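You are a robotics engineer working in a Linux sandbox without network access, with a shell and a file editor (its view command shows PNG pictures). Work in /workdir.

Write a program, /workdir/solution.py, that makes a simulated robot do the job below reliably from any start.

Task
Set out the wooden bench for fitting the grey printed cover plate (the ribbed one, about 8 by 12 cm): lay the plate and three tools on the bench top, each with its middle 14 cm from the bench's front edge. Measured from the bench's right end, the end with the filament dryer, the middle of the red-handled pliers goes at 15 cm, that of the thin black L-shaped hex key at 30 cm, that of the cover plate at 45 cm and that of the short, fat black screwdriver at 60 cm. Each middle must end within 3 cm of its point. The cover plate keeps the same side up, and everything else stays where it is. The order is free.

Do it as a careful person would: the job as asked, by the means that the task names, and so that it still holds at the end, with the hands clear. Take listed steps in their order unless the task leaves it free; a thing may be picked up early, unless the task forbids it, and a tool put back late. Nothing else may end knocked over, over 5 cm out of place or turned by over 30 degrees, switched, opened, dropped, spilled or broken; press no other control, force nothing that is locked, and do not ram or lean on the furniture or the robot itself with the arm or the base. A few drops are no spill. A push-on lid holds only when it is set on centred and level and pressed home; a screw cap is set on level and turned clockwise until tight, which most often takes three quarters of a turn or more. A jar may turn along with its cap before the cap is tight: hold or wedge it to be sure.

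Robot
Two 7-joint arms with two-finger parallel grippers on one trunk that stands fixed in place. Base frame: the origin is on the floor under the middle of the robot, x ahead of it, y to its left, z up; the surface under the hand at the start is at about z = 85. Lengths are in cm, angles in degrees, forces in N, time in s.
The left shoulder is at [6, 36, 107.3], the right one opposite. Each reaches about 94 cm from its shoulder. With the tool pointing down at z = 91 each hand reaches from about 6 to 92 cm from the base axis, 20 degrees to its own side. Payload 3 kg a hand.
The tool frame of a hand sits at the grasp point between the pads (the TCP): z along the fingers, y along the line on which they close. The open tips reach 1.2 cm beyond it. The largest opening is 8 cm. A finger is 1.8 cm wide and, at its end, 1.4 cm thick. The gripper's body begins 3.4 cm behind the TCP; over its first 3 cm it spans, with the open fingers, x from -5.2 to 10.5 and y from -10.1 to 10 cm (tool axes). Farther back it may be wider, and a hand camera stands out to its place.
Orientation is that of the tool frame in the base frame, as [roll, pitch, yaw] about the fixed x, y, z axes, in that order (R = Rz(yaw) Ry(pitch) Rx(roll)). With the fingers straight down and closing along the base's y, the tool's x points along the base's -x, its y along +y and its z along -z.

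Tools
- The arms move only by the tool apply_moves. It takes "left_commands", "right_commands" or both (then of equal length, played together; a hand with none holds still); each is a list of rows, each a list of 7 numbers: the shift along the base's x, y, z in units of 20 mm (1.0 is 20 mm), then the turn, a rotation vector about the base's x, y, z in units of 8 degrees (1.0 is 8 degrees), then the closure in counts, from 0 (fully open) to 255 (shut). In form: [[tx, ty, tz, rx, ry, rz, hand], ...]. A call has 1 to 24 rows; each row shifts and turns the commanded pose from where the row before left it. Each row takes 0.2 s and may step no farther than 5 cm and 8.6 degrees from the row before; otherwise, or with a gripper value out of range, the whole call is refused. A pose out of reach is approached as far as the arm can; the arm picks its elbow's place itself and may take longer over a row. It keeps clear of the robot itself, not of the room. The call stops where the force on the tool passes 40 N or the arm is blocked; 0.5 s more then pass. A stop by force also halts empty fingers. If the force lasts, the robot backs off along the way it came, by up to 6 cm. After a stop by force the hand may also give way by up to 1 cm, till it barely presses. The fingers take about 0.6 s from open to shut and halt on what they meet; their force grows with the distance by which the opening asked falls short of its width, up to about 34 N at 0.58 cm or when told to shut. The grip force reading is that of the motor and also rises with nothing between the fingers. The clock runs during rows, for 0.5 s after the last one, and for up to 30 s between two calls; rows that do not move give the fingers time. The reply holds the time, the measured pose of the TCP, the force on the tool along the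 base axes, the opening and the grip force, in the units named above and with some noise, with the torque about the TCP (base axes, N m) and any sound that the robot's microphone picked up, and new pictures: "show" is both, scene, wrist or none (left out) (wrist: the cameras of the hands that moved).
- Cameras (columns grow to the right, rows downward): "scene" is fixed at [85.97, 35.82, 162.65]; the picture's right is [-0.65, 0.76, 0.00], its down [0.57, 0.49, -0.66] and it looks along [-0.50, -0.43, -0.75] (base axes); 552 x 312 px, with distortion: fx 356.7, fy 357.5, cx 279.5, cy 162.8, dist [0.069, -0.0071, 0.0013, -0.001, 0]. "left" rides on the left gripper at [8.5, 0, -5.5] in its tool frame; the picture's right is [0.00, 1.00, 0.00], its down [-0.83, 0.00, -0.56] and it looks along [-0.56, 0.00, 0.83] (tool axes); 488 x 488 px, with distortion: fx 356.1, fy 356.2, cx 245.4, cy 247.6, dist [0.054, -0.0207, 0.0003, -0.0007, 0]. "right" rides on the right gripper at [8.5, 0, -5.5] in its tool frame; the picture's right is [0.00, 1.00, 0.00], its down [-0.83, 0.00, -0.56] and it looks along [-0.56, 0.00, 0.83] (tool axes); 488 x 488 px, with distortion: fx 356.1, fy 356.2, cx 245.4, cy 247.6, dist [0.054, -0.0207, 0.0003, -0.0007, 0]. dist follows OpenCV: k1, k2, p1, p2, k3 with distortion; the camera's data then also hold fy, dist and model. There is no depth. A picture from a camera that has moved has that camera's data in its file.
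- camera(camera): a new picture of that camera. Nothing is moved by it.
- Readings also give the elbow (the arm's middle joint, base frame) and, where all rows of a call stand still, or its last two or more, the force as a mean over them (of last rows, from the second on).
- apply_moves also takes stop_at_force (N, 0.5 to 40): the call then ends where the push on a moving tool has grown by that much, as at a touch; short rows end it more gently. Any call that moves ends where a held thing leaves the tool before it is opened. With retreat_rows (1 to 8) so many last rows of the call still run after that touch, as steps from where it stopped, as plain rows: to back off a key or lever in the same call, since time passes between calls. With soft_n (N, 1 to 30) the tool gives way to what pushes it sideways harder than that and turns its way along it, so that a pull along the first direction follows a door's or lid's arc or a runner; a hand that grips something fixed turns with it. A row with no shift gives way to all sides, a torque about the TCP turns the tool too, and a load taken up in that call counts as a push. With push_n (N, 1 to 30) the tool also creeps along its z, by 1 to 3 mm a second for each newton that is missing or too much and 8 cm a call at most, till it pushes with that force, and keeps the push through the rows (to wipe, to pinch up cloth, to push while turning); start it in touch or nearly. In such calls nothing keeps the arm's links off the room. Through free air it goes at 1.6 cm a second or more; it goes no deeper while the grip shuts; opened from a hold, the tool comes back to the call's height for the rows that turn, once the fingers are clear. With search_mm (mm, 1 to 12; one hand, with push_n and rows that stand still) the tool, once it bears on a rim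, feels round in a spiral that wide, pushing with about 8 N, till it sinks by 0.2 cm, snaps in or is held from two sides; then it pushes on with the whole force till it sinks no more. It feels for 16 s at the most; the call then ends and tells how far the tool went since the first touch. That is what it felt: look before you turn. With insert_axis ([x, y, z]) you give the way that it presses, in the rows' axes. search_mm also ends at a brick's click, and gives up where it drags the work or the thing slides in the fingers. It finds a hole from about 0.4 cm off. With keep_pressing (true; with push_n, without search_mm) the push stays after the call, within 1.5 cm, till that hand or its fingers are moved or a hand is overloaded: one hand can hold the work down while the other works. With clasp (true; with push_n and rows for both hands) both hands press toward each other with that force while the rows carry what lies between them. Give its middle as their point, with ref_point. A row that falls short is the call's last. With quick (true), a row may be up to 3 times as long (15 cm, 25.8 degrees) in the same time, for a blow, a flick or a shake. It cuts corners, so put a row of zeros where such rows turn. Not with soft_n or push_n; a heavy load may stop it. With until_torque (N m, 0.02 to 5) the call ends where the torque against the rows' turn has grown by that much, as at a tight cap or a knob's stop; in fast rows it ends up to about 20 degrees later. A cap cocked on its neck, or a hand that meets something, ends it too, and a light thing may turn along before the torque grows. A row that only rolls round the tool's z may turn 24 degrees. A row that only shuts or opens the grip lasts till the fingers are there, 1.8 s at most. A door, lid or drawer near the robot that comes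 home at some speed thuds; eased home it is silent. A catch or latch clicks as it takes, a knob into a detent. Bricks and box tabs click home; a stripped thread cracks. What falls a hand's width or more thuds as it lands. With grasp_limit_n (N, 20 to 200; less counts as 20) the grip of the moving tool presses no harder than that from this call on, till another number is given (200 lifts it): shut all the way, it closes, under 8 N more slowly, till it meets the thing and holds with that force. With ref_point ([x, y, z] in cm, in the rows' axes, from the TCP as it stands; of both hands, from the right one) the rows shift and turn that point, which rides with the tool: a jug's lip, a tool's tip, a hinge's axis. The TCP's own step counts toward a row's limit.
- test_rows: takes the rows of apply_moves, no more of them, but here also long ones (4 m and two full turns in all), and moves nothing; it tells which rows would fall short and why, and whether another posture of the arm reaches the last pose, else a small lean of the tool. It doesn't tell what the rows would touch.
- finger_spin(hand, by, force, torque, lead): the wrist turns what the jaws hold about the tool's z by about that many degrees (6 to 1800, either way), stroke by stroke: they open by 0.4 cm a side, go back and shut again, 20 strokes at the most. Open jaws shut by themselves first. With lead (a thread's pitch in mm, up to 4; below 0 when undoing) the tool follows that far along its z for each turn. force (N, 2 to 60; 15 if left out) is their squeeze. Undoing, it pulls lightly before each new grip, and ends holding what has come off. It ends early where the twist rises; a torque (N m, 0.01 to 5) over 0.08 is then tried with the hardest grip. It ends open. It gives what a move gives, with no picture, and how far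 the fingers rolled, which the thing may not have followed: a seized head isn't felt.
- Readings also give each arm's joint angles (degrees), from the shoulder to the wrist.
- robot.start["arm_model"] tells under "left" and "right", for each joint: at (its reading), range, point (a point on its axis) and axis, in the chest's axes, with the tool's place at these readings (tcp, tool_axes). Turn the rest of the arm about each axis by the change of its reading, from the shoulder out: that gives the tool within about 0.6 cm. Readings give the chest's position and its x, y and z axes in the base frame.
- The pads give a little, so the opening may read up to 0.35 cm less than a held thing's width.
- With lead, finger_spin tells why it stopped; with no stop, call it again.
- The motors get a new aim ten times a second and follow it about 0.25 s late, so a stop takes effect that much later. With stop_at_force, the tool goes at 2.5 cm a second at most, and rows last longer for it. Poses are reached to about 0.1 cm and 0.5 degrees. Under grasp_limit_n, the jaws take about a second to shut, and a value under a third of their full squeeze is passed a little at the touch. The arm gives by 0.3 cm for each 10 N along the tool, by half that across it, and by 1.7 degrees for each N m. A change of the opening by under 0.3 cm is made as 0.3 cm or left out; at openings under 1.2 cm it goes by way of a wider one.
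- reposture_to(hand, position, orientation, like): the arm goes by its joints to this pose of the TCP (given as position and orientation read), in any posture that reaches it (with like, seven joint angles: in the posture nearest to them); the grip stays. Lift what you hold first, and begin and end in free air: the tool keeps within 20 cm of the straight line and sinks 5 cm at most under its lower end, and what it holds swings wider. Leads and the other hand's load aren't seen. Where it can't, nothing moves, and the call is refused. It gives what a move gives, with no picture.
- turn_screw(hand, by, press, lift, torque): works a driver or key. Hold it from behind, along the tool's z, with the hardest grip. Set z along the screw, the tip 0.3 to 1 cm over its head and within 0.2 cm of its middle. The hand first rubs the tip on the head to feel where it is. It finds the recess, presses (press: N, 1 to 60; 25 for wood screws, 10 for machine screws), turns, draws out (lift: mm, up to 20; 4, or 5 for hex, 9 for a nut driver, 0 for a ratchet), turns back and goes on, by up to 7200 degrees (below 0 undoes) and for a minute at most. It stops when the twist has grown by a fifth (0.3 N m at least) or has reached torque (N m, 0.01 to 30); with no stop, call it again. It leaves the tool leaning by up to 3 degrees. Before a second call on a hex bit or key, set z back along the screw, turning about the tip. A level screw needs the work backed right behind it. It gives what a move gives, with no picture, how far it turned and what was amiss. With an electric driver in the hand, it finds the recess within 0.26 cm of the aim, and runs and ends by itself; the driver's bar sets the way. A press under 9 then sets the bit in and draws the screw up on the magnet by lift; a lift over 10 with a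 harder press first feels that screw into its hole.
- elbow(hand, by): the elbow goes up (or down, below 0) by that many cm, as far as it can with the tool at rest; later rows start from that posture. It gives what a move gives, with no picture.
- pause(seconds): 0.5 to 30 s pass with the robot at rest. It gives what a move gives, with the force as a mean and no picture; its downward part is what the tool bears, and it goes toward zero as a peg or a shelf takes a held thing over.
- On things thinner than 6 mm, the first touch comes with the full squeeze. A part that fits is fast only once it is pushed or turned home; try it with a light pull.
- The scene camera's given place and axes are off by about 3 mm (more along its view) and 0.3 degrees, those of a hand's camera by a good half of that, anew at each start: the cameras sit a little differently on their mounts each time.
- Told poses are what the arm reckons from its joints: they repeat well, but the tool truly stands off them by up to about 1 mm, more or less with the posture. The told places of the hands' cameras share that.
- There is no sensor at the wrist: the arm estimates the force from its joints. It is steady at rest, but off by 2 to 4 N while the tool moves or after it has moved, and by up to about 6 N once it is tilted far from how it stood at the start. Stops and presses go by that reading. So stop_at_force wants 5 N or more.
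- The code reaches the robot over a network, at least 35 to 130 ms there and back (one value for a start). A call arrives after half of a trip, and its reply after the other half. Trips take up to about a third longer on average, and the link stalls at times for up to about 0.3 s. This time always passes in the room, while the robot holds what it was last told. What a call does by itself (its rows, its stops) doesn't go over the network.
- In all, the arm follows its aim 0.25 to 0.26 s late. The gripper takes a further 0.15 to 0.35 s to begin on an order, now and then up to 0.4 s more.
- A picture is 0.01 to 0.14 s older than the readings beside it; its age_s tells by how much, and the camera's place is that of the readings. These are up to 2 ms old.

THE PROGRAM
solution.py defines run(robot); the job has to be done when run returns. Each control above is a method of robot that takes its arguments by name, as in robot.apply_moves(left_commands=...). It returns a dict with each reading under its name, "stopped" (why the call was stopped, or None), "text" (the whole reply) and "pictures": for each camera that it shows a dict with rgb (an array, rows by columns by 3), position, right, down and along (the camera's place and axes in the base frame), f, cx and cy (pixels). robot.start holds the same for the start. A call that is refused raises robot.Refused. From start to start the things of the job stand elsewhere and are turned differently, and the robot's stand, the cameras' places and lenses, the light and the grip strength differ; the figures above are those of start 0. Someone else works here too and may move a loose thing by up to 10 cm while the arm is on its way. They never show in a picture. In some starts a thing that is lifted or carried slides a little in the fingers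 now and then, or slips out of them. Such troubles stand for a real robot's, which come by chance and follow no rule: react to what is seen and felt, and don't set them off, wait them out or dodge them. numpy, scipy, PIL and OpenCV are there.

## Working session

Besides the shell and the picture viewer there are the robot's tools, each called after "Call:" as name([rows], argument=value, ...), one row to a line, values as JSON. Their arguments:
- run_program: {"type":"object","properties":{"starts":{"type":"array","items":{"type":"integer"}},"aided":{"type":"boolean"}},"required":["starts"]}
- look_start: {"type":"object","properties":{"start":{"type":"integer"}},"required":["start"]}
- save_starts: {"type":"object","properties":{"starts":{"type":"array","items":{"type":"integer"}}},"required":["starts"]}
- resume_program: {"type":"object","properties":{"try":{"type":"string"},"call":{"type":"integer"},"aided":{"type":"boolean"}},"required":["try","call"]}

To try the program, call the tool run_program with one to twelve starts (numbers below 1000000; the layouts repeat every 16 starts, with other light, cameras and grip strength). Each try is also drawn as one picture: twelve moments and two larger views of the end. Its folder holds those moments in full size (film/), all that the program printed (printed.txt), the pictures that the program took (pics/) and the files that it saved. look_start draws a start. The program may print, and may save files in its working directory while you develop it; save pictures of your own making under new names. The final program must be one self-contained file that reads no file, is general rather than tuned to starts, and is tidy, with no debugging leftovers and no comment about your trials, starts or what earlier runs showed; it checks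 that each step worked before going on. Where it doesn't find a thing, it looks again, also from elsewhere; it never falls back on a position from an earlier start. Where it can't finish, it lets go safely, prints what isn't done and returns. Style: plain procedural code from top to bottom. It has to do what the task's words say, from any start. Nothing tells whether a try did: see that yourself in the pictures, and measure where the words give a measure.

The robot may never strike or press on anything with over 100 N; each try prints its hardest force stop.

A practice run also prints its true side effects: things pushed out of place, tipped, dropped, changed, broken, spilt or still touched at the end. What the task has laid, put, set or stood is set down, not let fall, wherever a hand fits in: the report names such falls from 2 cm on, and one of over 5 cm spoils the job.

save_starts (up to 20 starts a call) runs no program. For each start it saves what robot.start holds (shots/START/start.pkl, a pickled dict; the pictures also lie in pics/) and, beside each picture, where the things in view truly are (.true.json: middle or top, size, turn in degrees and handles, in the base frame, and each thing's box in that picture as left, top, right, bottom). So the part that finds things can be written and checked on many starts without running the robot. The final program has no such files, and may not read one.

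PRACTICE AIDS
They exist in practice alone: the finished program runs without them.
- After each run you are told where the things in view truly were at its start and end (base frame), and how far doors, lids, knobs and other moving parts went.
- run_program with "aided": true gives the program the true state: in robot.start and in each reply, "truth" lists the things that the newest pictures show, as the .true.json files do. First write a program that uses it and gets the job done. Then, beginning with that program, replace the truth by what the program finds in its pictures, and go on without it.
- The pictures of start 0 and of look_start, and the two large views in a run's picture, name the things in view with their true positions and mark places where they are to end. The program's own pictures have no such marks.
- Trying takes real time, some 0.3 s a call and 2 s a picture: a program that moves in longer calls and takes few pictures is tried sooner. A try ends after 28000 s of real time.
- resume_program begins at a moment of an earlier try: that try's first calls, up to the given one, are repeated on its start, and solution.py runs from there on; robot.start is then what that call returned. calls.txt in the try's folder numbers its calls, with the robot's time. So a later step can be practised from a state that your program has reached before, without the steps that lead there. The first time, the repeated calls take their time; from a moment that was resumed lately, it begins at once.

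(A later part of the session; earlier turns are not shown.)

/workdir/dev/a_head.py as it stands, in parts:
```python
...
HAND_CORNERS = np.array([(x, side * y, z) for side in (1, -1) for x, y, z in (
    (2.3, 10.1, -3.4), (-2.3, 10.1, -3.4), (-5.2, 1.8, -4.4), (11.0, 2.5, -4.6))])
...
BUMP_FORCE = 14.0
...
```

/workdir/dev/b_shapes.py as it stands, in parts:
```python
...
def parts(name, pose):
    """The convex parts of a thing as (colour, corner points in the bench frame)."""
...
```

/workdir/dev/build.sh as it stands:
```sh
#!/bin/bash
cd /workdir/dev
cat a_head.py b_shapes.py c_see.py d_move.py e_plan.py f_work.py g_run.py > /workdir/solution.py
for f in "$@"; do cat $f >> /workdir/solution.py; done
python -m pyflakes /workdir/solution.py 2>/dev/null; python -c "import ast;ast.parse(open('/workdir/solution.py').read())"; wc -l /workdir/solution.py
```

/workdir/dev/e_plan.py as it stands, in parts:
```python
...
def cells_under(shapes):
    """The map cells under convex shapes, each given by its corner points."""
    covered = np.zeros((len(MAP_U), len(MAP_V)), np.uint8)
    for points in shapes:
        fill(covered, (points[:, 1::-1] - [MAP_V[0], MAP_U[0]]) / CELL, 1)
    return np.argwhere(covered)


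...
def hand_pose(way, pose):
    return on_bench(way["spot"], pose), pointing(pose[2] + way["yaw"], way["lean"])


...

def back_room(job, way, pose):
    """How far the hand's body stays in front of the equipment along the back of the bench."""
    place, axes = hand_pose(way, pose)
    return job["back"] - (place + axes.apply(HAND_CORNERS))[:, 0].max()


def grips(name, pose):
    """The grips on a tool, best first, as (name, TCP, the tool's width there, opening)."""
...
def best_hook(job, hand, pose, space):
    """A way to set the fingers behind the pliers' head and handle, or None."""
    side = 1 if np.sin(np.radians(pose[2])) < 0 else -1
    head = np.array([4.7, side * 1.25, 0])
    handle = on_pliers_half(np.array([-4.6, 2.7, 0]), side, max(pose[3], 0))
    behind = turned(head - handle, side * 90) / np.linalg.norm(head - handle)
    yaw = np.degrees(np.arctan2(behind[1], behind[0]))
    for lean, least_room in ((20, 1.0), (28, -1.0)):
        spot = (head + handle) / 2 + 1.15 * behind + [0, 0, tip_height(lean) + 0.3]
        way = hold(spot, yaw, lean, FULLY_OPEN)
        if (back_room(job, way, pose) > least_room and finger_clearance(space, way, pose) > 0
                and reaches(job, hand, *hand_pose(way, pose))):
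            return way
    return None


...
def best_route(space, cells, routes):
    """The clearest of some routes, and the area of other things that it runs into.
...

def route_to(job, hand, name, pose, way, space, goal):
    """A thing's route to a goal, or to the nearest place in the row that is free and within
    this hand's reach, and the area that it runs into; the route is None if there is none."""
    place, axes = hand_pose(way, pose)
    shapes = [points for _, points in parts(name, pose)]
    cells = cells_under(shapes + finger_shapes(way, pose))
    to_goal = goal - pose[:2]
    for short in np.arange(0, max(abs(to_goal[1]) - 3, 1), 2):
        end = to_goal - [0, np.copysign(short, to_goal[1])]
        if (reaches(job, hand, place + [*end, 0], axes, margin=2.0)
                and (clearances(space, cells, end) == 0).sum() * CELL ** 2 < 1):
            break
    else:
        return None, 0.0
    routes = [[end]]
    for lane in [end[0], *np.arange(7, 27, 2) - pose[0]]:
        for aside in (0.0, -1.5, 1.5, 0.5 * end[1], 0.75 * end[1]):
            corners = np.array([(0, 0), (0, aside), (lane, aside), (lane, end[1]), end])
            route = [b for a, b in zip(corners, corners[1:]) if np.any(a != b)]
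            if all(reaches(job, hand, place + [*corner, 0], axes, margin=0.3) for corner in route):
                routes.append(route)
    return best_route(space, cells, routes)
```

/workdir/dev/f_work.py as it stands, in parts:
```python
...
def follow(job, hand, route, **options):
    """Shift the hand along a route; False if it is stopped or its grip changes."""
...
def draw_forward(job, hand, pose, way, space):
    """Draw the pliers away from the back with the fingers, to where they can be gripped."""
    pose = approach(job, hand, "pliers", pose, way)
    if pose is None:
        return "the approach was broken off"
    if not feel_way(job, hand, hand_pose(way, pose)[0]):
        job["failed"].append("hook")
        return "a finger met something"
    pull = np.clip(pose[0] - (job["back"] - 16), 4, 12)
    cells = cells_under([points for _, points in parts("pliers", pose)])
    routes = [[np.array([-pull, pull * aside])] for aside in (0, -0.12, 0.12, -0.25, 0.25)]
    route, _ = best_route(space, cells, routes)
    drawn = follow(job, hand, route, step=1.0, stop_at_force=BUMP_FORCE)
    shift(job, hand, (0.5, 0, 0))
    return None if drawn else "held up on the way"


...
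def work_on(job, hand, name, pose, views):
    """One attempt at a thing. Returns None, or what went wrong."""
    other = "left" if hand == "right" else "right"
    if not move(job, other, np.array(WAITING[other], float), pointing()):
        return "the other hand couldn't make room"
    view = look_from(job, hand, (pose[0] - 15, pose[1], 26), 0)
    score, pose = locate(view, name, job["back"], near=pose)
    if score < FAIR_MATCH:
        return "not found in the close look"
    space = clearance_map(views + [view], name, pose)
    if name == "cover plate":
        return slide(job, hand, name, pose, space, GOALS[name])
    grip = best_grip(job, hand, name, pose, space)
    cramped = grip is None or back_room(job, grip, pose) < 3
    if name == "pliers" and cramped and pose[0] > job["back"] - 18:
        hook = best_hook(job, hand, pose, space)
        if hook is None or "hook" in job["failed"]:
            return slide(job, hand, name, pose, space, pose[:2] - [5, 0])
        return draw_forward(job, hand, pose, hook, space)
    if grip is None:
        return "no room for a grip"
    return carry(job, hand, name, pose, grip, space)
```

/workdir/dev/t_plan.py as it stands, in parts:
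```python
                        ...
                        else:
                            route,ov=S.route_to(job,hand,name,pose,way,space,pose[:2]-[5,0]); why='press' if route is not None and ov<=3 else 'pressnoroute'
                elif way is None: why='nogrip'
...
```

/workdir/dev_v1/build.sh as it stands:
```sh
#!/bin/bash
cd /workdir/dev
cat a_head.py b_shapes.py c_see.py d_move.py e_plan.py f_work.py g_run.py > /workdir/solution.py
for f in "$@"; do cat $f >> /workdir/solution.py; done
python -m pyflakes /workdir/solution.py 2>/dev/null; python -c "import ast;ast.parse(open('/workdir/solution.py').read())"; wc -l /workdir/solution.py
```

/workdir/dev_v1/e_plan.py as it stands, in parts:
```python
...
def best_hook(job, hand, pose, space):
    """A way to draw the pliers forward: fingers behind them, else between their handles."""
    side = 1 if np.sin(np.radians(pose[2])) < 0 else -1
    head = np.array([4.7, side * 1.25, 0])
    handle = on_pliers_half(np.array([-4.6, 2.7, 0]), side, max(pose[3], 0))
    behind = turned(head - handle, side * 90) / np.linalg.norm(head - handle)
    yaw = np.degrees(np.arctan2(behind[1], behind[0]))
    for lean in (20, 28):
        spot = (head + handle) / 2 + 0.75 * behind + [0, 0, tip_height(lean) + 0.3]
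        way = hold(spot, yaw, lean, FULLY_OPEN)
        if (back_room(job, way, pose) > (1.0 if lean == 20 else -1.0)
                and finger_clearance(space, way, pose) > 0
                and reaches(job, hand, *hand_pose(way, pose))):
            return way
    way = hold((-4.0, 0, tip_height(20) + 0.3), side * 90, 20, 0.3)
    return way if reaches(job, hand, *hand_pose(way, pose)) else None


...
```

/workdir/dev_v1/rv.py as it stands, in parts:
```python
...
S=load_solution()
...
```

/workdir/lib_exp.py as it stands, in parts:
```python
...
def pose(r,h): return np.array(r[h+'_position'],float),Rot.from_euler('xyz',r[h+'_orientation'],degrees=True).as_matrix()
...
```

```bash
cd /workdir/dev; python - <<'E'
def sub(p,a,b):
    s=open(p).read(); assert s.count(a)==1,(p,a,s.count(a)); open(p,'w').write(s.replace(a,b))
sub('e_plan.py','''def back_room(job, way, pose):
    """How far the hand's body stays in front of the equipment along the back of the bench."""
    place, axes = hand_pose(way, pose)
    return job["back"] - (place + axes.apply(HAND_CORNERS))[:, 0].max()
''','''def back_room(job, way, pose):
    """How far the hand's body stays in front of the equipment along the back of the bench.
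    Leaning far, it is high enough to overhang the dryer's low console a little."""
    place, axes = hand_pose(way, pose)
    overhang = 2.0 if way["lean"] > 25 else 0.0
    return job["back"] + overhang - (place + axes.apply(HAND_CORNERS))[:, 0].max()
''')
sub('e_plan.py','for lean, least_room in ((20, 1.0), (28, -1.0)):','for lean in (20, 28):')
sub('e_plan.py','back_room(job, way, pose) > least_room and','back_room(job, way, pose) > 0.7 and')
sub('e_plan.py','''def route_to(''','''def forward_shift(space, pose, pull):
    """The clearest straight shift that brings the pliers that much nearer the front."""
    cells = cells_under([points for _, points in parts("pliers", pose)])
    routes = [[pull * np.array([-1, aside])] for aside in (0, -0.12, 0.12, -0.25, 0.25, -0.5, 0.5)]
    return best_route(space, cells, routes)[0][0]


def route_to(''')
sub('f_work.py','''    pull = np.clip(pose[0] - (job["back"] - 16), 4, 12)
    cells = cells_under([points for _, points in parts("pliers", pose)])
    routes = [[np.array([-pull, pull * aside])] for aside in (0, -0.12, 0.12, -0.25, 0.25)]
    route, _ = best_route(space, cells, routes)
    drawn = follow(job, hand, route, step=1.0, stop_at_force=BUMP_FORCE)
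''','''    pull = forward_shift(space, pose, np.clip(pose[0] - (job["back"] - 16), 4, 12))
    drawn = follow(job, hand, [pull], step=1.0, stop_at_force=BUMP_FORCE)
''')
sub('f_work.py','space, pose[:2] - [5, 0])','space, pose[:2] + forward_shift(space, pose, 5))')
sub('t_plan.py','pose[:2]-[5,0]','pose[:2]+S.forward_shift(space,pose,5)')
E
./build.sh z_debug.py; python t_plan.py 14 011 012 013 2>&1 | grep -v " 0/" | grep -v front
```

```text
880 /workdir/solution.py
   screwdriver from [24. 54.] 2/14 finger0@28,64 finger0@24,51
   pliers from [32. 22.] 1/14 pressnoroute@37,30
   screwdriver from [25. 67.] 1/14 finger0@28,72
   screwdriver from [23. 68.] 1/14 finger0@28,68
   screwdriver from [23. 67.] 1/14 finger0@27,73
```

```bash
cd /workdir/dev; ./build.sh; awk 'length>100{print FILENAME": "FNR": "length}' ../solution.py; python - <<'E'
import ast,re
src=open('/workdir/solution.py').read()
t=ast.parse(src)
names=[n.name for n in t.body if isinstance(n,ast.FunctionDef)]+[x.id for n in t.body if isinstance(n,ast.Assign) for x in n.targets]
print([n for n in names if len(re.findall(r'\b'+n+r'\b',src))<2])
print(re.findall(r'.*(?:open\(|pickle|imwrite|start \d|trial|debug).*',src))
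E
sed -n '/^def touch/,/^def look(/p' ../solution.py; sed -n '/^def carry/,/^def work_on/p' ../solution.py
```

```text
841 /workdir/solution.py
['run']
[]
def touch(job, hand, place):
    """Lower the finger tips gently onto a surface; False unless they meet it about at place."""
    if not feel_way(job, hand, place + [0, 0, 0.6]):
        return False
    for _ in range(3):
        sink = place - [0, 0, 0.8] - tcp(job, hand)
        if shift(job, hand, sink, step=0.1, stop_at_force=TOUCH_FORCE):
            break
        if tcp(job, hand)[2] < place[2] + 0.25:
            return tcp(job, hand)[2] > place[2] - 0.5
    return False


def holding(job, hand):
    return job["opening"][hand] == 0 and gap(job, hand) > 0.15


def let_go(job, hand):
    """Set down whatever the hand holds, lift the hand clear and open it."""
    if holding(job, hand):
        feel_way(job, hand, np.append(tcp(job, hand)[:2], job["grip height"]))
        set_opening(job, hand, gap(job, hand) + 1.6)
    if tcp(job, hand)[2] < CLEAR_HEIGHT:
        shift(job, hand, (0, 0, CLEAR_HEIGHT - tcp(job, hand)[2]), step=2.5)
    if job["opening"][hand] < FULLY_OPEN:
        set_opening(job, hand, FULLY_OPEN)


def look(job, hand):
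def carry(job, hand, name, pose, way, space):
    """Grip a tool and carry it to just over its point, low enough that a fall does no harm."""
    if route_to(job, hand, name, pose, way, space, GOALS[name])[0] is None:
        return "no free place"
    pose = approach(job, hand, name, pose, way)
    if pose is None:
        return "the approach was broken off"
    place = hand_pose(way, pose)[0]
    if name == "hex key":       # so thin that the tips must be just off the bench
        down = touch(job, hand, place) and shift(job, hand, (0, 0, 0.05))
    else:
        down = feel_way(job, hand, place)
    if not down:
        job["failed"].append(way["label"])
        return "a finger met something"
    job["grip height"] = tcp(job, hand)[2]
    set_opening(job, hand, 0)
    if not holding(job, hand) or abs(gap(job, hand) - way["width"]) > 1.0:
        job["failed"].append(way["label"])
        return "the grip missed"
    route, overlap = route_to(job, hand, name, pose, way, space, GOALS[name])
    if route is None:
        return "no free place"
    lifted = shift(job, hand, (0, 0, 1.5 if overlap < 0.5 else 4.0), step=1.0)
    if lifted and holding(job, hand) and follow(job, hand, route, step=2.0):
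        return None
    set_opening(job, hand, 0)       # after a slip, the jaws may still be shutting
    return "held up on the way" if holding(job, hand) else "slipped out of the fingers"


def draw_forward(job, hand, pose, way, space):
    """Draw the pliers away from the back with the fingers, to where they can be gripped."""
    pose = approach(job, hand, "pliers", pose, way)
    if pose is None:
        return "the approach was broken off"
    if not feel_way(job, hand, hand_pose(way, pose)[0]):
        job["failed"].append("hook")
        return "a finger met something"
    pull = forward_shift(space, pose, np.clip(pose[0] - (job["back"] - 16), 4, 12))
    drawn = follow(job, hand, [pull], step=1.0, stop_at_force=BUMP_FORCE)
    shift(job, hand, (0.5, 0, 0))
    return None if drawn else "held up on the way"


def slide(job, hand, name, pose, space, goal):
    """Press the finger tips lightly on a thing and slide it to a goal."""
    way = best_press(job, hand, name, pose)
    if way is None:
        return "out of reach"
    route, overlap = route_to(job, hand, name, pose, way, space, goal)
    if route is None or overlap > 3:
        return "no free way"
    planned, pose = pose, approach(job, hand, name, pose, way)
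    if pose is None:
        return "the approach was broken off"
    if not touch(job, hand, hand_pose(way, pose)[0]):
        return "the fingers missed the top"
    if name == "cover plate" and checked_pose(job, hand, name, pose, 1.5) is None:
        return "the fingers landed off their spot"
    shift(job, hand, (0, 0, -0.25))
    route[-1] = route[-1] + planned[:2] - pose[:2]
    slid = follow(job, hand, route, step=1.0, stop_at_force=BUMP_FORCE)
    return None if slid else "held up on the way"


def work_on(job, hand, name, pose, views):
```

Call:
run_program(starts=[48,49,50,51,52,53,54,55,56,57,58,59])

```text
start 48: the program ran to its end; ended at 191 s after 117 calls; force stops 0; side effects: none; picture: runs/015_start48/film.png
truly, at the start (base frame, cm): pliers middle [60.1, -18.7, 85.8], turned -82.0 degrees; finishing bench top top [58.0, 46.0, 85.0], turned -90.0 degrees; grey printed cover plate middle [58.3, -3.2, 86.0], turned 0.0 degrees; stubby screwdriver middle [53.5, 23.7, 86.6], turned -90.0 degrees; hex key middle [38.2, 28.8, 85.2], turned 0.0 degrees; orange desiccant cartridge middle [62.0, -36.0, 86.5], turned -30.0 degrees; dryer start key middle [69.6, -35.0, 88.8], slid to -0.0 (shut 0.0, open 0.3); dryer dial middle [69.4, -20.0, 88.7], turned to -35.0 degrees (shut -35.0, open 35.0); brass insert of the green block middle [61.5, 25.0, 86.6], slid to 0.0 (shut 0.0, open 0.6); green printed block middle [61.5, 25.0, 85.7], turned -90.0 degrees; brass insert of the white block middle [62.0, 33.0, 86.6], slid to 0.0 (shut 0.0, open 0.6); brass insert of the grey block middle [62.5, 17.0, 86.6], slid to 0.0 (shut 0.0, open 0.6); white printed block middle [62.0, 33.0, 85.7], turned -90.0 degrees; grey printed block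 middle [62.5, 17.0, 85.7], turned -90.0 degrees; dryer lid middle [85.6, -27.1, 98.2], turned to -0.0 degrees (shut 0.0, open 100.0); heater lead middle [81.9, 19.5, 106.5]
truly, at the end (base frame, cm): pliers middle [43.0, -28.9, 85.8], turned -81.0 degrees; finishing bench top top [58.0, 46.0, 85.0], turned -90.0 degrees; grey printed cover plate middle [43.9, 1.2, 86.0], turned 0.0 degrees; stubby screwdriver middle [44.0, 16.2, 86.6], turned -89.0 degrees; hex key middle [43.7, -13.7, 85.2], turned -1.0 degrees; brass insert of the green block middle [61.5, 25.0, 86.6], slid to 0.0 (shut 0.0, open 0.6); heater lead middle [81.9, 19.5, 106.5]; green printed block middle [61.5, 25.0, 85.7], turned -90.0 degrees; insert press handle middle [82.2, 27.5, 104.9], slid to -0.0 (shut 0.0, open 6.0); brass insert of the grey block middle [62.5, 17.0, 86.6], slid to 0.0 (shut 0.0, open 0.6); brass insert of the white block middle [62.0, 33.0, 86.6], slid to 0.0 (shut 0.0, open 0.6); grey printed block middle [62.5, 17.0, 85.7], turned -90.0 degrees; white printed block middle [62.0, 33.0, 85.7], turned -90.0 degrees; dryer dial middle [69.4, -20.0, 88.7], turned to -35.0 degrees (shut -35.0, open 35.0); orange desiccant cartridge middle [62.0, -36.0, 86.5], turned -30.0 degrees; dryer start key middle [69.6, -35.0, 88.8], slid to -0.0 (shut 0.0, open 0.3)
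truly, parts that move: dryer start key slides from 0 (shut) to 3 (open) mm: -0 at the start, -0 to -0 on the way, -0 at the end; dryer dial turns from -35 (shut) to 35 (open) degrees: -35 at the start, -35 to -35 on the way, -35 at the end; brass insert of the green block slides from 0 (shut) to 6 (open) mm: 0 at the start, 0 to 0 on the way, 0 at the end; brass insert of the white block slides from 0 (shut) to 6 (open) mm: 0 at the start, 0 to 0 on the way, 0 at the end; brass insert of the grey block slides from 0 (shut) to 6 (open) mm: 0 at the start, 0 to 0 on the way, 0 at the end; dryer lid turns from 0 (shut) to 100 (open) degrees: -0 at the start, -0 to -0 on the way, -0 at the end; insert press handle slides from 0 (shut) to 60 (open) mm: -0 at the start, -0 to -0 on the way, -0 at the end; insert press switch turns from -35 (shut) to 35 (open) degrees: -35 at the start, -35 to -35 on the way, -35 at the end
Done: pliers, last seen 0.3 cm from the goal.
Done: hex key, last seen 0.5 cm from the goal.
Done: screwdriver, last seen 0.2 cm from the goal.
Done: cover plate, last seen 0.6 cm from the goal.

start 49: the program ran to its end; ended at 224 s after 127 calls; force stops 0; side effects: none; picture: runs/015_start49/film.png
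truly, at the start (base frame, cm): pliers middle [74.4, -25.0, 85.8], turned -82.0 degrees; finishing bench top top [73.0, 41.0, 85.0], turned -90.0 degrees; grey printed cover plate middle [80.9, -9.2, 86.0], turned 0.0 degrees; stubby screwdriver middle [66.0, 19.1, 86.6], turned -90.0 degrees; hex key middle [62.2, 33.7, 85.2], turned 0.0 degrees; dryer dial middle [84.4, -25.0, 88.7], turned to -35.0 degrees (shut -35.0, open 35.0); orange desiccant cartridge middle [77.0, -41.0, 86.5], turned -30.0 degrees; dryer start key middle [84.6, -40.0, 88.8], slid to -0.0 (shut 0.0, open 0.3); brass insert of the green block middle [76.5, 20.0, 86.6], slid to 0.0 (shut 0.0, open 0.6); green printed block middle [76.5, 20.0, 85.7], turned -90.0 degrees; brass insert of the white block middle [77.0, 28.0, 86.6], slid to 0.0 (shut 0.0, open 0.6); sanding block middle [79.0, 1.0, 86.5], turned -5.0 degrees; white printed block middle [77.0, 28.0, 85.7], turned -90.0 degrees; filament dryer plug middle [94.7, -9.0, 92.5], turned -90.0 degrees; dryer lid middle [100.6, -32.1, 98.2], turned to -0.0 degrees (shut 0.0, open 100.0); brass insert of the grey block middle [77.5, 12.0, 86.6], slid to 0.0 (shut 0.0, open 0.6)
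truly, at the end (base frame, cm): pliers middle [57.9, -34.4, 85.8], turned -81.0 degrees; finishing bench top top [73.0, 41.0, 85.0], turned -90.0 degrees; grey printed cover plate middle [58.5, -4.0, 86.0], turned 0.0 degrees; stubby screwdriver middle [58.7, 10.9, 86.6], turned -90.0 degrees; hex key middle [58.6, -19.1, 85.2], turned 6.0 degrees; brass insert of the green block middle [76.5, 20.0, 86.6], slid to 0.0 (shut 0.0, open 0.6); heater lead middle [96.9, 14.5, 106.5]; green printed block middle [76.5, 20.0, 85.7], turned -90.0 degrees; brass insert of the grey block middle [77.5, 12.0, 86.6], slid to 0.0 (shut 0.0, open 0.6); insert press handle middle [97.2, 22.4, 104.9], slid to -0.0 (shut 0.0, open 6.0); brass insert of the white block middle [77.0, 28.0, 86.6], slid to 0.0 (shut 0.0, open 0.6); dryer dial middle [84.4, -25.0, 88.7], turned to -35.0 degrees (shut -35.0, open 35.0); grey printed block middle [77.5, 12.0, 85.7], turned -90.0 degrees; white printed block middle [77.0, 28.0, 85.7], turned -90.0 degrees; orange desiccant cartridge middle [77.0, -41.0, 86.5], turned -30.0 degrees; dryer start key middle [84.6, -40.0, 88.8], slid to -0.0 (shut 0.0, open 0.3)
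truly, parts that move: dryer dial turns from -35 (shut) to 35 (open) degrees: -35 at the start, -35 to -35 on the way, -35 at the end; dryer start key slides from 0 (shut) to 3 (open) mm: -0 at the start, -0 to -0 on the way, -0 at the end; brass insert of the green block slides from 0 (shut) to 6 (open) mm: 0 at the start, 0 to 0 on the way, 0 at the end; brass insert of the white block slides from 0 (shut) to 6 (open) mm: 0 at the start, 0 to 0 on the way, 0 at the end; dryer lid turns from 0 (shut) to 100 (open) degrees: -0 at the start, -0 to -0 on the way, -0 at the end; brass insert of the grey block slides from 0 (shut) to 6 (open) mm: 0 at the start, 0 to 0 on the way, 0 at the end; insert press handle slides from 0 (shut) to 60 (open) mm: -0 at the start, -0 to -0 on the way, -0 at the end; insert press switch turns from -35 (shut) to 35 (open) degrees: -35 at the start, -35 to -35 on the way, -35 at the end
No longer in the same place: hex key.
Attempt 1 at the hex key: the approach was broken off.
Done: pliers, last seen 0.5 cm from the goal.
Done: hex key, last seen 0.3 cm from the goal.
Done: screwdriver, last seen 0.1 cm from the goal.
Done: cover plate, last seen 0.5 cm from the goal.

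start 50: the program ran to its end; ended at 191 s after 112 calls; force stops 0; side effects: none; picture: runs/015_start50/film.png
truly, at the start (base frame, cm): pliers middle [76.8, -20.2, 85.8], turned -82.0 degrees; finishing bench top top [73.0, 46.0, 85.0], turned -90.0 degrees; grey printed cover plate middle [71.3, -3.8, 86.0], turned 0.0 degrees; stubby screwdriver middle [69.1, 10.9, 86.6], turned -90.0 degrees; hex key middle [53.1, 28.0, 85.2], turned 0.0 degrees; orange desiccant cartridge middle [77.0, -36.0, 86.5], turned -30.0 degrees; brass insert of the green block middle [76.5, 25.0, 86.6], slid to 0.0 (shut 0.0, open 0.6); green printed block middle [76.5, 25.0, 85.7], turned -90.0 degrees; brass insert of the grey block middle [77.5, 17.0, 86.6], slid to 0.0 (shut 0.0, open 0.6); brass insert of the white block middle [77.0, 33.0, 86.6], slid to 0.0 (shut 0.0, open 0.6); grey printed block middle [77.5, 17.0, 85.7], turned -90.0 degrees; white printed block middle [77.0, 33.0, 85.7], turned -90.0 degrees; dryer start key middle [84.6, -35.0, 88.8], slid to -0.0 (shut 0.0, open 0.3); dryer dial middle [84.4, -20.0, 88.7], turned to -35.0 degrees (shut -35.0, open 35.0); sanding block middle [79.0, 6.0, 86.5], turned -5.0 degrees
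truly, at the end (base frame, cm): pliers middle [58.1, -29.2, 85.8], turned -80.0 degrees; finishing bench top top [73.0, 46.0, 85.0], turned -90.0 degrees; grey printed cover plate middle [58.7, 1.0, 86.0], turned 0.0 degrees; stubby screwdriver middle [58.9, 15.8, 86.6], turned -90.0 degrees; hex key middle [59.0, -14.1, 85.2], turned -1.0 degrees; brass insert of the green block middle [76.5, 25.0, 86.6], slid to 0.0 (shut 0.0, open 0.6); heater lead middle [96.9, 19.5, 106.5]; green printed block middle [76.5, 25.0, 85.7], turned -90.0 degrees; insert press handle middle [97.2, 27.4, 104.9], slid to -0.0 (shut 0.0, open 6.0); brass insert of the grey block middle [77.5, 17.0, 86.6], slid to 0.0 (shut 0.0, open 0.6); brass insert of the white block middle [77.0, 33.0, 86.6], slid to 0.0 (shut 0.0, open 0.6); grey printed block middle [77.5, 17.0, 85.7], turned -90.0 degrees; dryer dial middle [84.4, -20.0, 88.7], turned to -35.0 degrees (shut -35.0, open 35.0); white printed block middle [77.0, 33.0, 85.7], turned -90.0 degrees; orange desiccant cartridge middle [77.0, -36.0, 86.5], turned -30.0 degrees; dryer start key middle [84.6, -35.0, 88.8], slid to -0.0 (shut 0.0, open 0.3)
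truly, parts that move: brass insert of the green block slides from 0 (shut) to 6 (open) mm: 0 at the start, 0 to 0 on the way, 0 at the end; brass insert of the grey block slides from 0 (shut) to 6 (open) mm: 0 at the start, 0 to 0 on the way, 0 at the end; brass insert of the white block slides from 0 (shut) to 6 (open) mm: 0 at the start, 0 to 0 on the way, 0 at the end; dryer start key slides from 0 (shut) to 3 (open) mm: -0 at the start, -0 to -0 on the way, -0 at the end; dryer dial turns from -35 (shut) to 35 (open) degrees: -35 at the start, -35 to -35 on the way, -35 at the end; insert press handle slides from 0 (shut) to 60 (open) mm: -0 at the start, -0 to -0 on the way, -0 at the end; dryer lid turns from 0 (shut) to 100 (open) degrees: -0 at the start, -0 to -0 on the way, -0 at the end; insert press switch turns from -35 (shut) to 35 (open) degrees: -35 at the start, -35 to -35 on the way, -35 at the end
Done: pliers, last seen 0.2 cm from the goal.
Done: hex key, last seen 0.2 cm from the goal.
Done: screwdriver, last seen 0.6 cm from the goal.
Done: cover plate, last seen 0.3 cm from the goal.

start 51: the program ran to its end; ended at 9 s after 10 calls; force stops 1, the hardest at 110 N; side effects: none; picture: runs/015_start51/film.png
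truly, at the start (base frame, cm): pliers middle [83.9, -25.6, 85.8], turned -82.0 degrees; finishing bench top top [78.0, 41.0, 85.0], turned -90.0 degrees; grey printed cover plate middle [85.8, -9.1, 86.0], turned 0.0 degrees; stubby screwdriver middle [75.1, 17.9, 86.6], turned -90.0 degrees; hex key middle [72.2, 32.9, 85.2], turned 0.0 degrees; orange enclosure left door middle [29.1, -87.6, 114.6], turned to 105.0 degrees (shut 0.0, open 130.0); brass insert of the green block middle [81.5, 20.0, 86.6], slid to 0.0 (shut 0.0, open 0.6); green printed block middle [81.5, 20.0, 85.7], turned -90.0 degrees; brass insert of the grey block middle [82.5, 12.0, 86.6], slid to 0.0 (shut 0.0, open 0.6)
truly, at the end (base frame, cm): pliers middle [83.9, -25.6, 85.8], turned -82.0 degrees; finishing bench top top [78.0, 41.0, 85.0], turned -90.0 degrees; grey printed cover plate middle [85.8, -9.1, 86.0], turned 0.0 degrees; stubby screwdriver middle [75.1, 17.9, 86.6], turned -90.0 degrees; hex key middle [72.2, 32.9, 85.2], turned 0.0 degrees; orange enclosure left door middle [29.1, -87.6, 114.6], turned to 105.0 degrees (shut 0.0, open 130.0); brass insert of the green block middle [81.5, 20.0, 86.6], slid to 0.0 (shut 0.0, open 0.6); green printed block middle [81.5, 20.0, 85.7], turned -90.0 degrees; brass insert of the grey block middle [82.5, 12.0, 86.6], slid to 0.0 (shut 0.0, open 0.6)
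truly, parts that move: orange enclosure left door turns from 0 (shut) to 130 (open) degrees: 105 at the start, 105 to 105 on the way, 105 at the end; brass insert of the green block slides from 0 (shut) to 6 (open) mm: 0 at the start, 0 to 0 on the way, 0 at the end; brass insert of the grey block slides from 0 (shut) to 6 (open) mm: 0 at the start, 0 to 0 on the way, 0 at the end; orange enclosure power button slides from 0 (shut) to 3 (open) mm: -0 at the start, -0 to -0 on the way, -0 at the end
The bench's corner or its dryer wasn't found.
Not done: pliers, not found.
Not done: hex key, not found.
Not done: screwdriver, not found.
Not done: cover plate, not found.

start 52: the program ran to its end; ended at 267 s after 159 calls; force stops 0; side effects: none; picture: runs/015_start52/film.png
truly, at the start (base frame, cm): pliers middle [61.5, -21.7, 85.8], turned -82.0 degrees; finishing bench top top [58.0, 46.0, 85.0], turned -90.0 degrees; grey printed cover plate middle [61.7, -6.1, 86.0], turned 0.0 degrees; stubby screwdriver middle [55.4, 20.7, 86.6], turned -90.0 degrees; hex key middle [50.8, 35.8, 85.2], turned 0.0 degrees; orange desiccant cartridge middle [62.0, -36.0, 86.5], turned -30.0 degrees; dryer start key middle [69.6, -35.0, 88.8], slid to -0.0 (shut 0.0, open 0.3); dryer dial middle [69.4, -20.0, 88.7], turned to -35.0 degrees (shut -35.0, open 35.0); brass insert of the green block middle [61.5, 25.0, 86.6], slid to 0.0 (shut 0.0, open 0.6); brass insert of the grey block middle [62.5, 17.0, 86.6], slid to 0.0 (shut 0.0, open 0.6); green printed block middle [61.5, 25.0, 85.7], turned -90.0 degrees; dryer lid middle [85.6, -27.1, 98.2], turned to -0.0 degrees (shut 0.0, open 100.0); heater lead middle [81.9, 19.5, 106.5]; grey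 printed block middle [62.5, 17.0, 85.7], turned -90.0 degrees; brass insert of the white block middle [62.0, 33.0, 86.6], slid to 0.0 (shut 0.0, open 0.6); insert press handle middle [82.2, 27.5, 104.9], slid to -0.0 (shut 0.0, open 6.0)
truly, at the end (base frame, cm): pliers middle [43.4, -29.1, 85.8], turned -85.0 degrees; finishing bench top top [58.0, 46.0, 85.0], turned -90.0 degrees; grey printed cover plate middle [43.7, 1.0, 86.0], turned 0.0 degrees; stubby screwdriver middle [43.7, 15.9, 86.6], turned -93.0 degrees; hex key middle [43.7, -13.8, 85.2], turned 0.0 degrees; brass insert of the green block middle [61.5, 25.0, 86.6], slid to 0.0 (shut 0.0, open 0.6); heater lead middle [81.9, 19.5, 106.5]; green printed block middle [61.5, 25.0, 85.7], turned -90.0 degrees; insert press handle middle [82.2, 27.5, 104.9], slid to -0.0 (shut 0.0, open 6.0); brass insert of the grey block middle [62.5, 17.0, 86.6], slid to 0.0 (shut 0.0, open 0.6); brass insert of the white block middle [62.0, 33.0, 86.6], slid to 0.0 (shut 0.0, open 0.6); dryer dial middle [69.4, -20.0, 88.7], turned to -35.0 degrees (shut -35.0, open 35.0); grey printed block middle [62.5, 17.0, 85.7], turned -90.0 degrees; white printed block middle [62.0, 33.0, 85.7], turned -90.0 degrees; orange desiccant cartridge middle [62.0, -36.0, 86.5], turned -30.0 degrees; dryer start key middle [69.6, -35.0, 88.8], slid to -0.0 (shut 0.0, open 0.3)
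truly, parts that move: dryer start key slides from 0 (shut) to 3 (open) mm: -0 at the start, -0 to -0 on the way, -0 at the end; dryer dial turns from -35 (shut) to 35 (open) degrees: -35 at the start, -35 to -35 on the way, -35 at the end; brass insert of the green block slides from 0 (shut) to 6 (open) mm: 0 at the start, 0 to 0 on the way, 0 at the end; brass insert of the grey block slides from 0 (shut) to 6 (open) mm: 0 at the start, 0 to 0 on the way, 0 at the end; dryer lid turns from 0 (shut) to 100 (open) degrees: -0 at the start, -0 to -0 on the way, -0 at the end; brass insert of the white block slides from 0 (shut) to 6 (open) mm: 0 at the start, 0 to 0 on the way, 0 at the end; insert press handle slides from 0 (shut) to 60 (open) mm: -0 at the start, -0 to -0 on the way, -0 at the end; insert press switch turns from -35 (shut) to 35 (open) degrees: -35 at the start, -35 to -35 on the way, -35 at the end
Attempt 2 at the pliers: slipped out of the fingers.
Attempt 1 at the hex key: slipped out of the fingers.
Done: pliers, last seen 0.3 cm from the goal.
Done: hex key, last seen 0.3 cm from the goal.
Done: screwdriver, last seen 0.1 cm from the goal.
Done: cover plate, last seen 0.3 cm from the goal.

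start 53: the program ran to its end; ended at 211 s after 126 calls; force stops 0; side effects: none; picture: runs/015_start53/film.png
truly, at the start (base frame, cm): pliers middle [79.5, -21.3, 85.8], turned -82.0 degrees; grey printed cover plate middle [71.7, -3.2, 86.0], turned 0.0 degrees; stubby screwdriver middle [70.0, 22.3, 86.6], turned -90.0 degrees; hex key middle [55.0, 29.2, 85.2], turned 0.0 degrees; brass insert of the grey block middle [77.5, 17.0, 86.6], slid to 0.0 (shut 0.0, open 0.6); brass insert of the green block middle [76.5, 25.0, 86.6], slid to 0.0 (shut 0.0, open 0.6); grey printed block middle [77.5, 17.0, 85.7], turned -90.0 degrees; green printed block middle [76.5, 25.0, 85.7], turned -90.0 degrees; orange desiccant cartridge middle [77.0, -36.0, 86.5], turned -30.0 degrees; brass insert of the white block middle [77.0, 33.0, 86.6], slid to 0.0 (shut 0.0, open 0.6); sanding block middle [79.0, 6.0, 86.5], turned -5.0 degrees; white printed block middle [77.0, 33.0, 85.7], turned -90.0 degrees; dryer start key middle [84.6, -35.0, 88.8], slid to -0.0 (shut 0.0, open 0.3); dryer dial middle [84.4, -20.0, 88.7], turned to -35.0 degrees (shut -35.0, open 35.0); insert press switch middle [90.2, 16.8, 87.3], turned to -35.0 degrees (shut -35.0, open 35.0); heater lead middle [96.9, 19.5, 106.5]
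truly, at the end (base frame, cm): pliers middle [58.4, -29.1, 85.8], turned -80.0 degrees; finishing bench top top [73.0, 46.0, 85.0], turned -90.0 degrees; grey printed cover plate middle [58.9, 1.2, 86.0], turned 0.0 degrees; stubby screwdriver middle [59.3, 16.1, 86.6], turned -89.0 degrees; hex key middle [59.0, -13.9, 85.2], turned 0.0 degrees; heater lead middle [96.9, 19.5, 106.5]; brass insert of the green block middle [76.5, 25.0, 86.6], slid to 0.0 (shut 0.0, open 0.6); insert press handle middle [97.2, 27.4, 104.9], slid to -0.0 (shut 0.0, open 6.0); green printed block middle [76.5, 25.0, 85.7], turned -90.0 degrees; brass insert of the grey block middle [77.5, 17.0, 86.6], slid to 0.0 (shut 0.0, open 0.6); brass insert of the white block middle [77.0, 33.0, 86.6], slid to 0.0 (shut 0.0, open 0.6); grey printed block middle [77.5, 17.0, 85.7], turned -90.0 degrees; dryer dial middle [84.4, -20.0, 88.7], turned to -35.0 degrees (shut -35.0, open 35.0); white printed block middle [77.0, 33.0, 85.7], turned -90.0 degrees; orange desiccant cartridge middle [77.0, -36.0, 86.5], turned -30.0 degrees; dryer start key middle [84.6, -35.0, 88.8], slid to -0.0 (shut 0.0, open 0.3)
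truly, parts that move: brass insert of the grey block slides from 0 (shut) to 6 (open) mm: 0 at the start, 0 to 0 on the way, 0 at the end; brass insert of the green block slides from 0 (shut) to 6 (open) mm: 0 at the start, 0 to 0 on the way, 0 at the end; brass insert of the white block slides from 0 (shut) to 6 (open) mm: 0 at the start, 0 to 0 on the way, 0 at the end; dryer start key slides from 0 (shut) to 3 (open) mm: -0 at the start, -0 to -0 on the way, -0 at the end; dryer dial turns from -35 (shut) to 35 (open) degrees: -35 at the start, -35 to -35 on the way, -35 at the end; insert press switch turns from -35 (shut) to 35 (open) degrees: -35 at the start, -35 to -35 on the way, -35 at the end; insert press handle slides from 0 (shut) to 60 (open) mm: -0 at the start, -0 to -0 on the way, -0 at the end; dryer lid turns from 0 (shut) to 100 (open) degrees: -0 at the start, -0 to -0 on the way, -0 at the end
No longer in the same place: screwdriver.
Attempt 1 at the screwdriver: the approach was broken off.
Done: pliers, last seen 0.4 cm from the goal.
Done: hex key, last seen 0.1 cm from the goal.
Done: screwdriver, last seen 0.3 cm from the goal.
Done: cover plate, last seen 0.1 cm from the goal.

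start 54: the program ran to its end; ended at 185 s after 109 calls; force stops 0; side effects: none; picture: runs/015_start54/film.png
truly, at the start (base frame, cm): pliers middle [75.9, -19.0, 85.8], turned -82.0 degrees; finishing bench top top [73.0, 46.0, 85.0], turned -90.0 degrees; grey printed cover plate middle [81.2, -4.0, 86.0], turned 0.0 degrees; stubby screwdriver middle [67.2, 24.5, 86.6], turned -90.0 degrees; hex key middle [54.4, 35.1, 85.2], turned 0.0 degrees; brass insert of the white block middle [77.0, 33.0, 86.6], slid to 0.0 (shut 0.0, open 0.6); brass insert of the green block middle [76.5, 25.0, 86.6], slid to 0.0 (shut 0.0, open 0.6); white printed block middle [77.0, 33.0, 85.7], turned -90.0 degrees; green printed block middle [76.5, 25.0, 85.7], turned -90.0 degrees; support scrap middle [74.5, 47.3, 86.0], turned -97.0 degrees; dryer dial middle [84.4, -20.0, 88.7], turned to -35.0 degrees (shut -35.0, open 35.0); yellow scrap tray middle [77.5, 46.5, 87.0], turned 0.0 degrees; support scrap middle [77.5, 46.5, 86.0], turned -88.0 degrees; brass insert of the grey block middle [77.5, 17.0, 86.6], slid to 0.0 (shut 0.0, open 0.6); orange desiccant cartridge middle [77.0, -36.0, 86.5], turned -30.0 degrees; grey printed block middle [77.5, 17.0, 85.7], turned -90.0 degrees
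truly, at the end (base frame, cm): pliers middle [58.2, -28.7, 85.8], turned -78.0 degrees; finishing bench top top [73.0, 46.0, 85.0], turned -90.0 degrees; grey printed cover plate middle [59.1, 1.0, 86.0], turned 0.0 degrees; stubby screwdriver middle [59.1, 16.0, 86.6], turned -89.0 degrees; hex key middle [59.0, -14.0, 85.2], turned -1.0 degrees; brass insert of the green block middle [76.5, 25.0, 86.6], slid to 0.0 (shut 0.0, open 0.6); heater lead middle [96.9, 19.5, 106.5]; insert press handle middle [97.2, 27.4, 104.9], slid to -0.0 (shut 0.0, open 6.0); green printed block middle [76.5, 25.0, 85.7], turned -90.0 degrees; brass insert of the grey block middle [77.5, 17.0, 86.6], slid to 0.0 (shut 0.0, open 0.6); brass insert of the white block middle [77.0, 33.0, 86.6], slid to 0.0 (shut 0.0, open 0.6); grey printed block middle [77.5, 17.0, 85.7], turned -90.0 degrees; dryer dial middle [84.4, -20.0, 88.7], turned to -35.0 degrees (shut -35.0, open 35.0); white printed block middle [77.0, 33.0, 85.7], turned -90.0 degrees; orange desiccant cartridge middle [77.0, -36.0, 86.5], turned -30.0 degrees; dryer start key middle [84.6, -35.0, 88.8], slid to -0.0 (shut 0.0, open 0.3)
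truly, parts that move: brass insert of the white block slides from 0 (shut) to 6 (open) mm: 0 at the start, 0 to 0 on the way, 0 at the end; brass insert of the green block slides from 0 (shut) to 6 (open) mm: 0 at the start, 0 to 0 on the way, 0 at the end; dryer dial turns from -35 (shut) to 35 (open) degrees: -35 at the start, -35 to -35 on the way, -35 at the end; brass insert of the grey block slides from 0 (shut) to 6 (open) mm: 0 at the start, 0 to 0 on the way, 0 at the end; insert press handle slides from 0 (shut) to 60 (open) mm: -0 at the start, -0 to -0 on the way, -0 at the end; dryer start key slides from 0 (shut) to 3 (open) mm: -0 at the start, -0 to -0 on the way, -0 at the end; dryer lid turns from 0 (shut) to 100 (open) degrees: -0 at the start, -0 to -0 on the way, -0 at the end; insert press switch turns from -35 (shut) to 35 (open) degrees: -35 at the start, -35 to -35 on the way, -35 at the end
No longer in the same place: pliers.
Attempt 1 at the pliers: the approach was broken off.
Done: pliers, last seen 0.3 cm from the goal.
Done: hex key, last seen 0.1 cm from the goal.
Done: screwdriver, last seen 0.1 cm from the goal.
Done: cover plate, last seen 0.1 cm from the goal.

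start 55: the program ran to its end; ended at 425 s after 250 calls; force stops 0; side effects: none; picture: runs/015_start55/film.png
truly, at the start (base frame, cm): pliers middle [79.3, -31.3, 85.8], turned -82.0 degrees; finishing bench top top [73.0, 36.0, 85.0], turned -90.0 degrees; grey printed cover plate middle [71.7, -15.4, 86.0], turned 0.0 degrees; stubby screwdriver middle [67.8, 13.6, 86.6], turned -90.0 degrees; hex key middle [58.0, 22.8, 85.2], turned 0.0 degrees; brass insert of the green block middle [76.5, 15.0, 86.6], slid to 0.0 (shut 0.0, open 0.6); green printed block middle [76.5, 15.0, 85.7], turned -90.0 degrees; brass insert of the white block middle [77.0, 23.0, 86.6], slid to 0.0 (shut 0.0, open 0.6); white printed block middle [77.0, 23.0, 85.7], turned -90.0 degrees; brass insert of the grey block middle [77.5, 7.0, 86.6], slid to 0.0 (shut 0.0, open 0.6); grey printed block middle [77.5, 7.0, 85.7], turned -90.0 degrees; support scrap middle [74.5, 37.3, 86.0], turned -97.0 degrees; yellow scrap tray middle [77.5, 36.5, 87.0], turned 0.0 degrees; support scrap middle [77.5, 36.5, 86.0], turned -88.0 degrees; sanding block middle [79.0, -4.0, 86.5], turned -5.0 degrees; support scrap middle [80.5, 35.7, 86.0], turned -79.0 degrees
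truly, at the end (base frame, cm): pliers middle [75.5, -31.2, 85.8], turned -96.0 degrees; finishing bench top top [73.0, 36.0, 85.0], turned -90.0 degrees; grey printed cover plate middle [58.9, -9.1, 86.0], turned 0.0 degrees; stubby screwdriver middle [59.2, 5.5, 86.6], turned -90.0 degrees; hex key middle [59.1, -24.4, 85.2], turned -1.0 degrees; heater lead middle [96.9, 9.5, 106.5]; brass insert of the green block middle [76.5, 15.0, 86.6], slid to 0.0 (shut 0.0, open 0.6); insert press handle middle [97.2, 17.4, 104.9], slid to -0.0 (shut 0.0, open 6.0); green printed block middle [76.5, 15.0, 85.7], turned -90.0 degrees; brass insert of the grey block middle [77.5, 7.0, 86.6], slid to 0.0 (shut 0.0, open 0.6); brass insert of the white block middle [77.0, 23.0, 86.6], slid to 0.0 (shut 0.0, open 0.6); grey printed block middle [77.5, 7.0, 85.7], turned -90.0 degrees; dryer dial middle [84.6, -30.0, 88.7], turned to -35.0 degrees (shut -35.0, open 35.0); white printed block middle [77.0, 23.0, 85.7], turned -90.0 degrees; orange desiccant cartridge middle [77.0, -46.0, 86.5], turned -30.0 degrees; dryer start key middle [84.6, -45.0, 88.8], slid to -0.0 (shut 0.0, open 0.3)
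truly, parts that move: brass insert of the green block slides from 0 (shut) to 6 (open) mm: 0 at the start, 0 to 0 on the way, 0 at the end; brass insert of the white block slides from 0 (shut) to 6 (open) mm: 0 at the start, 0 to 0 on the way, 0 at the end; brass insert of the grey block slides from 0 (shut) to 6 (open) mm: 0 at the start, 0 to 0 on the way, 0 at the end; insert press handle slides from 0 (shut) to 60 (open) mm: -0 at the start, -0 to -0 on the way, -0 at the end; dryer dial turns from -35 (shut) to 35 (open) degrees: -35 at the start, -35 to -34.1 on the way, -35 at the end; dryer start key slides from 0 (shut) to 3 (open) mm: -0 at the start, -0 to -0 on the way, -0 at the end; dryer lid turns from 0 (shut) to 100 (open) degrees: -0 at the start, -0 to -0 on the way, -0 at the end; insert press switch turns from -35 (shut) to 35 (open) degrees: -35 at the start, -35 to -35 on the way, -35 at the end
Attempt 2 at the pliers: the approach was broken off.
Attempt 3 at the pliers: the approach was broken off.
Attempt 4 at the pliers: the approach was broken off.
Attempt 5 at the pliers: the approach was broken off.
Attempt 6 at the pliers: the approach was broken off.
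Attempt 7 at the pliers: the approach was broken off.
Attempt 8 at the pliers: the approach was broken off.
Attempt 9 at the pliers: the approach was broken off.
Attempt 10 at the pliers: the approach was broken off.
Not done: pliers, last seen 19.5 cm from the goal.
Done: hex key, last seen 0.4 cm from the goal.
Done: screwdriver, last seen 0.3 cm from the goal.
Done: cover plate, last seen 0.3 cm from the goal.

start 56: the program ran to its end; ended at 227 s after 135 calls; force stops 0; side effects: none; picture: runs/015_start56/film.png
truly, at the start (base frame, cm): pliers middle [76.9, -21.7, 85.8], turned -82.0 degrees; finishing bench top top [78.0, 46.0, 85.0], turned -90.0 degrees; grey printed cover plate middle [85.6, -3.9, 86.0], turned 0.0 degrees; stubby screwdriver middle [74.4, 6.6, 86.6], turned -90.0 degrees; hex key middle [70.4, 26.1, 85.2], turned 0.0 degrees; orange desiccant cartridge middle [82.0, -36.0, 86.5], turned -30.0 degrees; brass insert of the green block middle [81.5, 25.0, 86.6], slid to 0.0 (shut 0.0, open 0.6); brass insert of the grey block middle [82.5, 17.0, 86.6], slid to 0.0 (shut 0.0, open 0.6); green printed block middle [81.5, 25.0, 85.7], turned -90.0 degrees; grey printed block middle [82.5, 17.0, 85.7], turned -90.0 degrees; brass insert of the white block middle [82.0, 33.0, 86.6], slid to 0.0 (shut 0.0, open 0.6); white printed block middle [82.0, 33.0, 85.7], turned -90.0 degrees; dryer start key middle [89.6, -35.0, 88.8], slid to -0.0 (shut 0.0, open 0.3); sanding block middle [84.0, 6.0, 86.5], turned -5.0 degrees; dryer dial middle [89.4, -20.0, 88.7], turned to -35.0 degrees (shut -35.0, open 35.0)
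truly, at the end (base frame, cm): pliers middle [63.5, -29.4, 85.8], turned -82.0 degrees; finishing bench top top [78.0, 46.0, 85.0], turned -90.0 degrees; grey printed cover plate middle [63.7, 0.8, 86.0], turned 0.0 degrees; stubby screwdriver middle [63.8, 15.7, 86.6], turned -90.0 degrees; hex key middle [64.1, -14.1, 85.2], turned 0.0 degrees; brass insert of the green block middle [81.5, 25.0, 86.6], slid to 0.0 (shut 0.0, open 0.6); heater lead middle [101.9, 19.5, 106.5]; green printed block middle [81.5, 25.0, 85.7], turned -90.0 degrees; brass insert of the grey block middle [82.5, 17.0, 86.6], slid to 0.0 (shut 0.0, open 0.6); insert press handle middle [102.2, 27.5, 104.9], slid to -0.0 (shut 0.0, open 6.0); brass insert of the white block middle [82.0, 33.0, 86.6], slid to 0.0 (shut 0.0, open 0.6); grey printed block middle [82.5, 17.0, 85.7], turned -90.0 degrees; dryer dial middle [89.4, -20.0, 88.7], turned to -35.0 degrees (shut -35.0, open 35.0); white printed block middle [82.0, 33.0, 85.7], turned -90.0 degrees; orange desiccant cartridge middle [82.0, -36.0, 86.5], turned -30.0 degrees; dryer start key middle [89.6, -35.0, 88.8], slid to -0.0 (shut 0.0, open 0.3)
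truly, parts that move: brass insert of the green block slides from 0 (shut) to 6 (open) mm: 0 at the start, 0 to 0 on the way, 0 at the end; brass insert of the grey block slides from 0 (shut) to 6 (open) mm: 0 at the start, 0 to 0 on the way, 0 at the end; brass insert of the white block slides from 0 (shut) to 6 (open) mm: 0 at the start, 0 to 0 on the way, 0 at the end; dryer start key slides from 0 (shut) to 3 (open) mm: -0 at the start, -0 to -0 on the way, -0 at the end; dryer dial turns from -35 (shut) to 35 (open) degrees: -35 at the start, -35 to -35 on the way, -35 at the end; insert press handle slides from 0 (shut) to 60 (open) mm: -0 at the start, -0 to -0 on the way, -0 at the end; dryer lid turns from 0 (shut) to 100 (open) degrees: -0 at the start, -0 to -0 on the way, -0 at the end; insert press switch turns from -35 (shut) to 35 (open) degrees: -35 at the start, -35 to -35 on the way, -35 at the end
Attempt 2 at the pliers: slipped out of the fingers.
Done: pliers, last seen 0.5 cm from the goal.
Done: hex key, last seen 0.2 cm from the goal.
Done: screwdriver, last seen 0.2 cm from the goal.
Done: cover plate, last seen 0.5 cm from the goal.

start 57: the program ran to its end; ended at 192 s after 112 calls; force stops 0; side effects: none; picture: runs/015_start57/film.png
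truly, at the start (base frame, cm): pliers middle [75.9, -23.6, 85.8], turned -82.0 degrees; finishing bench top top [73.0, 41.0, 85.0], turned -90.0 degrees; grey printed cover plate middle [81.0, -8.8, 86.0], turned 0.0 degrees; stubby screwdriver middle [68.6, 0.7, 86.6], turned -90.0 degrees; hex key middle [54.6, 18.7, 85.2], turned 0.0 degrees; orange desiccant cartridge middle [77.0, -41.0, 86.5], turned -30.0 degrees; brass insert of the grey block middle [77.5, 12.0, 86.6], slid to 0.0 (shut 0.0, open 0.6); brass insert of the green block middle [76.5, 20.0, 86.6], slid to 0.0 (shut 0.0, open 0.6); grey printed block middle [77.5, 12.0, 85.7], turned -90.0 degrees; green printed block middle [76.5, 20.0, 85.7], turned -90.0 degrees; dryer dial middle [84.4, -25.0, 88.7], turned to -35.0 degrees (shut -35.0, open 35.0); dryer start key middle [84.6, -40.0, 88.8], slid to -0.0 (shut 0.0, open 0.3); sanding block middle [79.0, 1.0, 86.5], turned -5.0 degrees; brass insert of the white block middle [77.0, 28.0, 86.6], slid to 0.0 (shut 0.0, open 0.6); heater lead middle [96.9, 14.5, 106.5]; white printed block middle [77.0, 28.0, 85.7], turned -90.0 degrees
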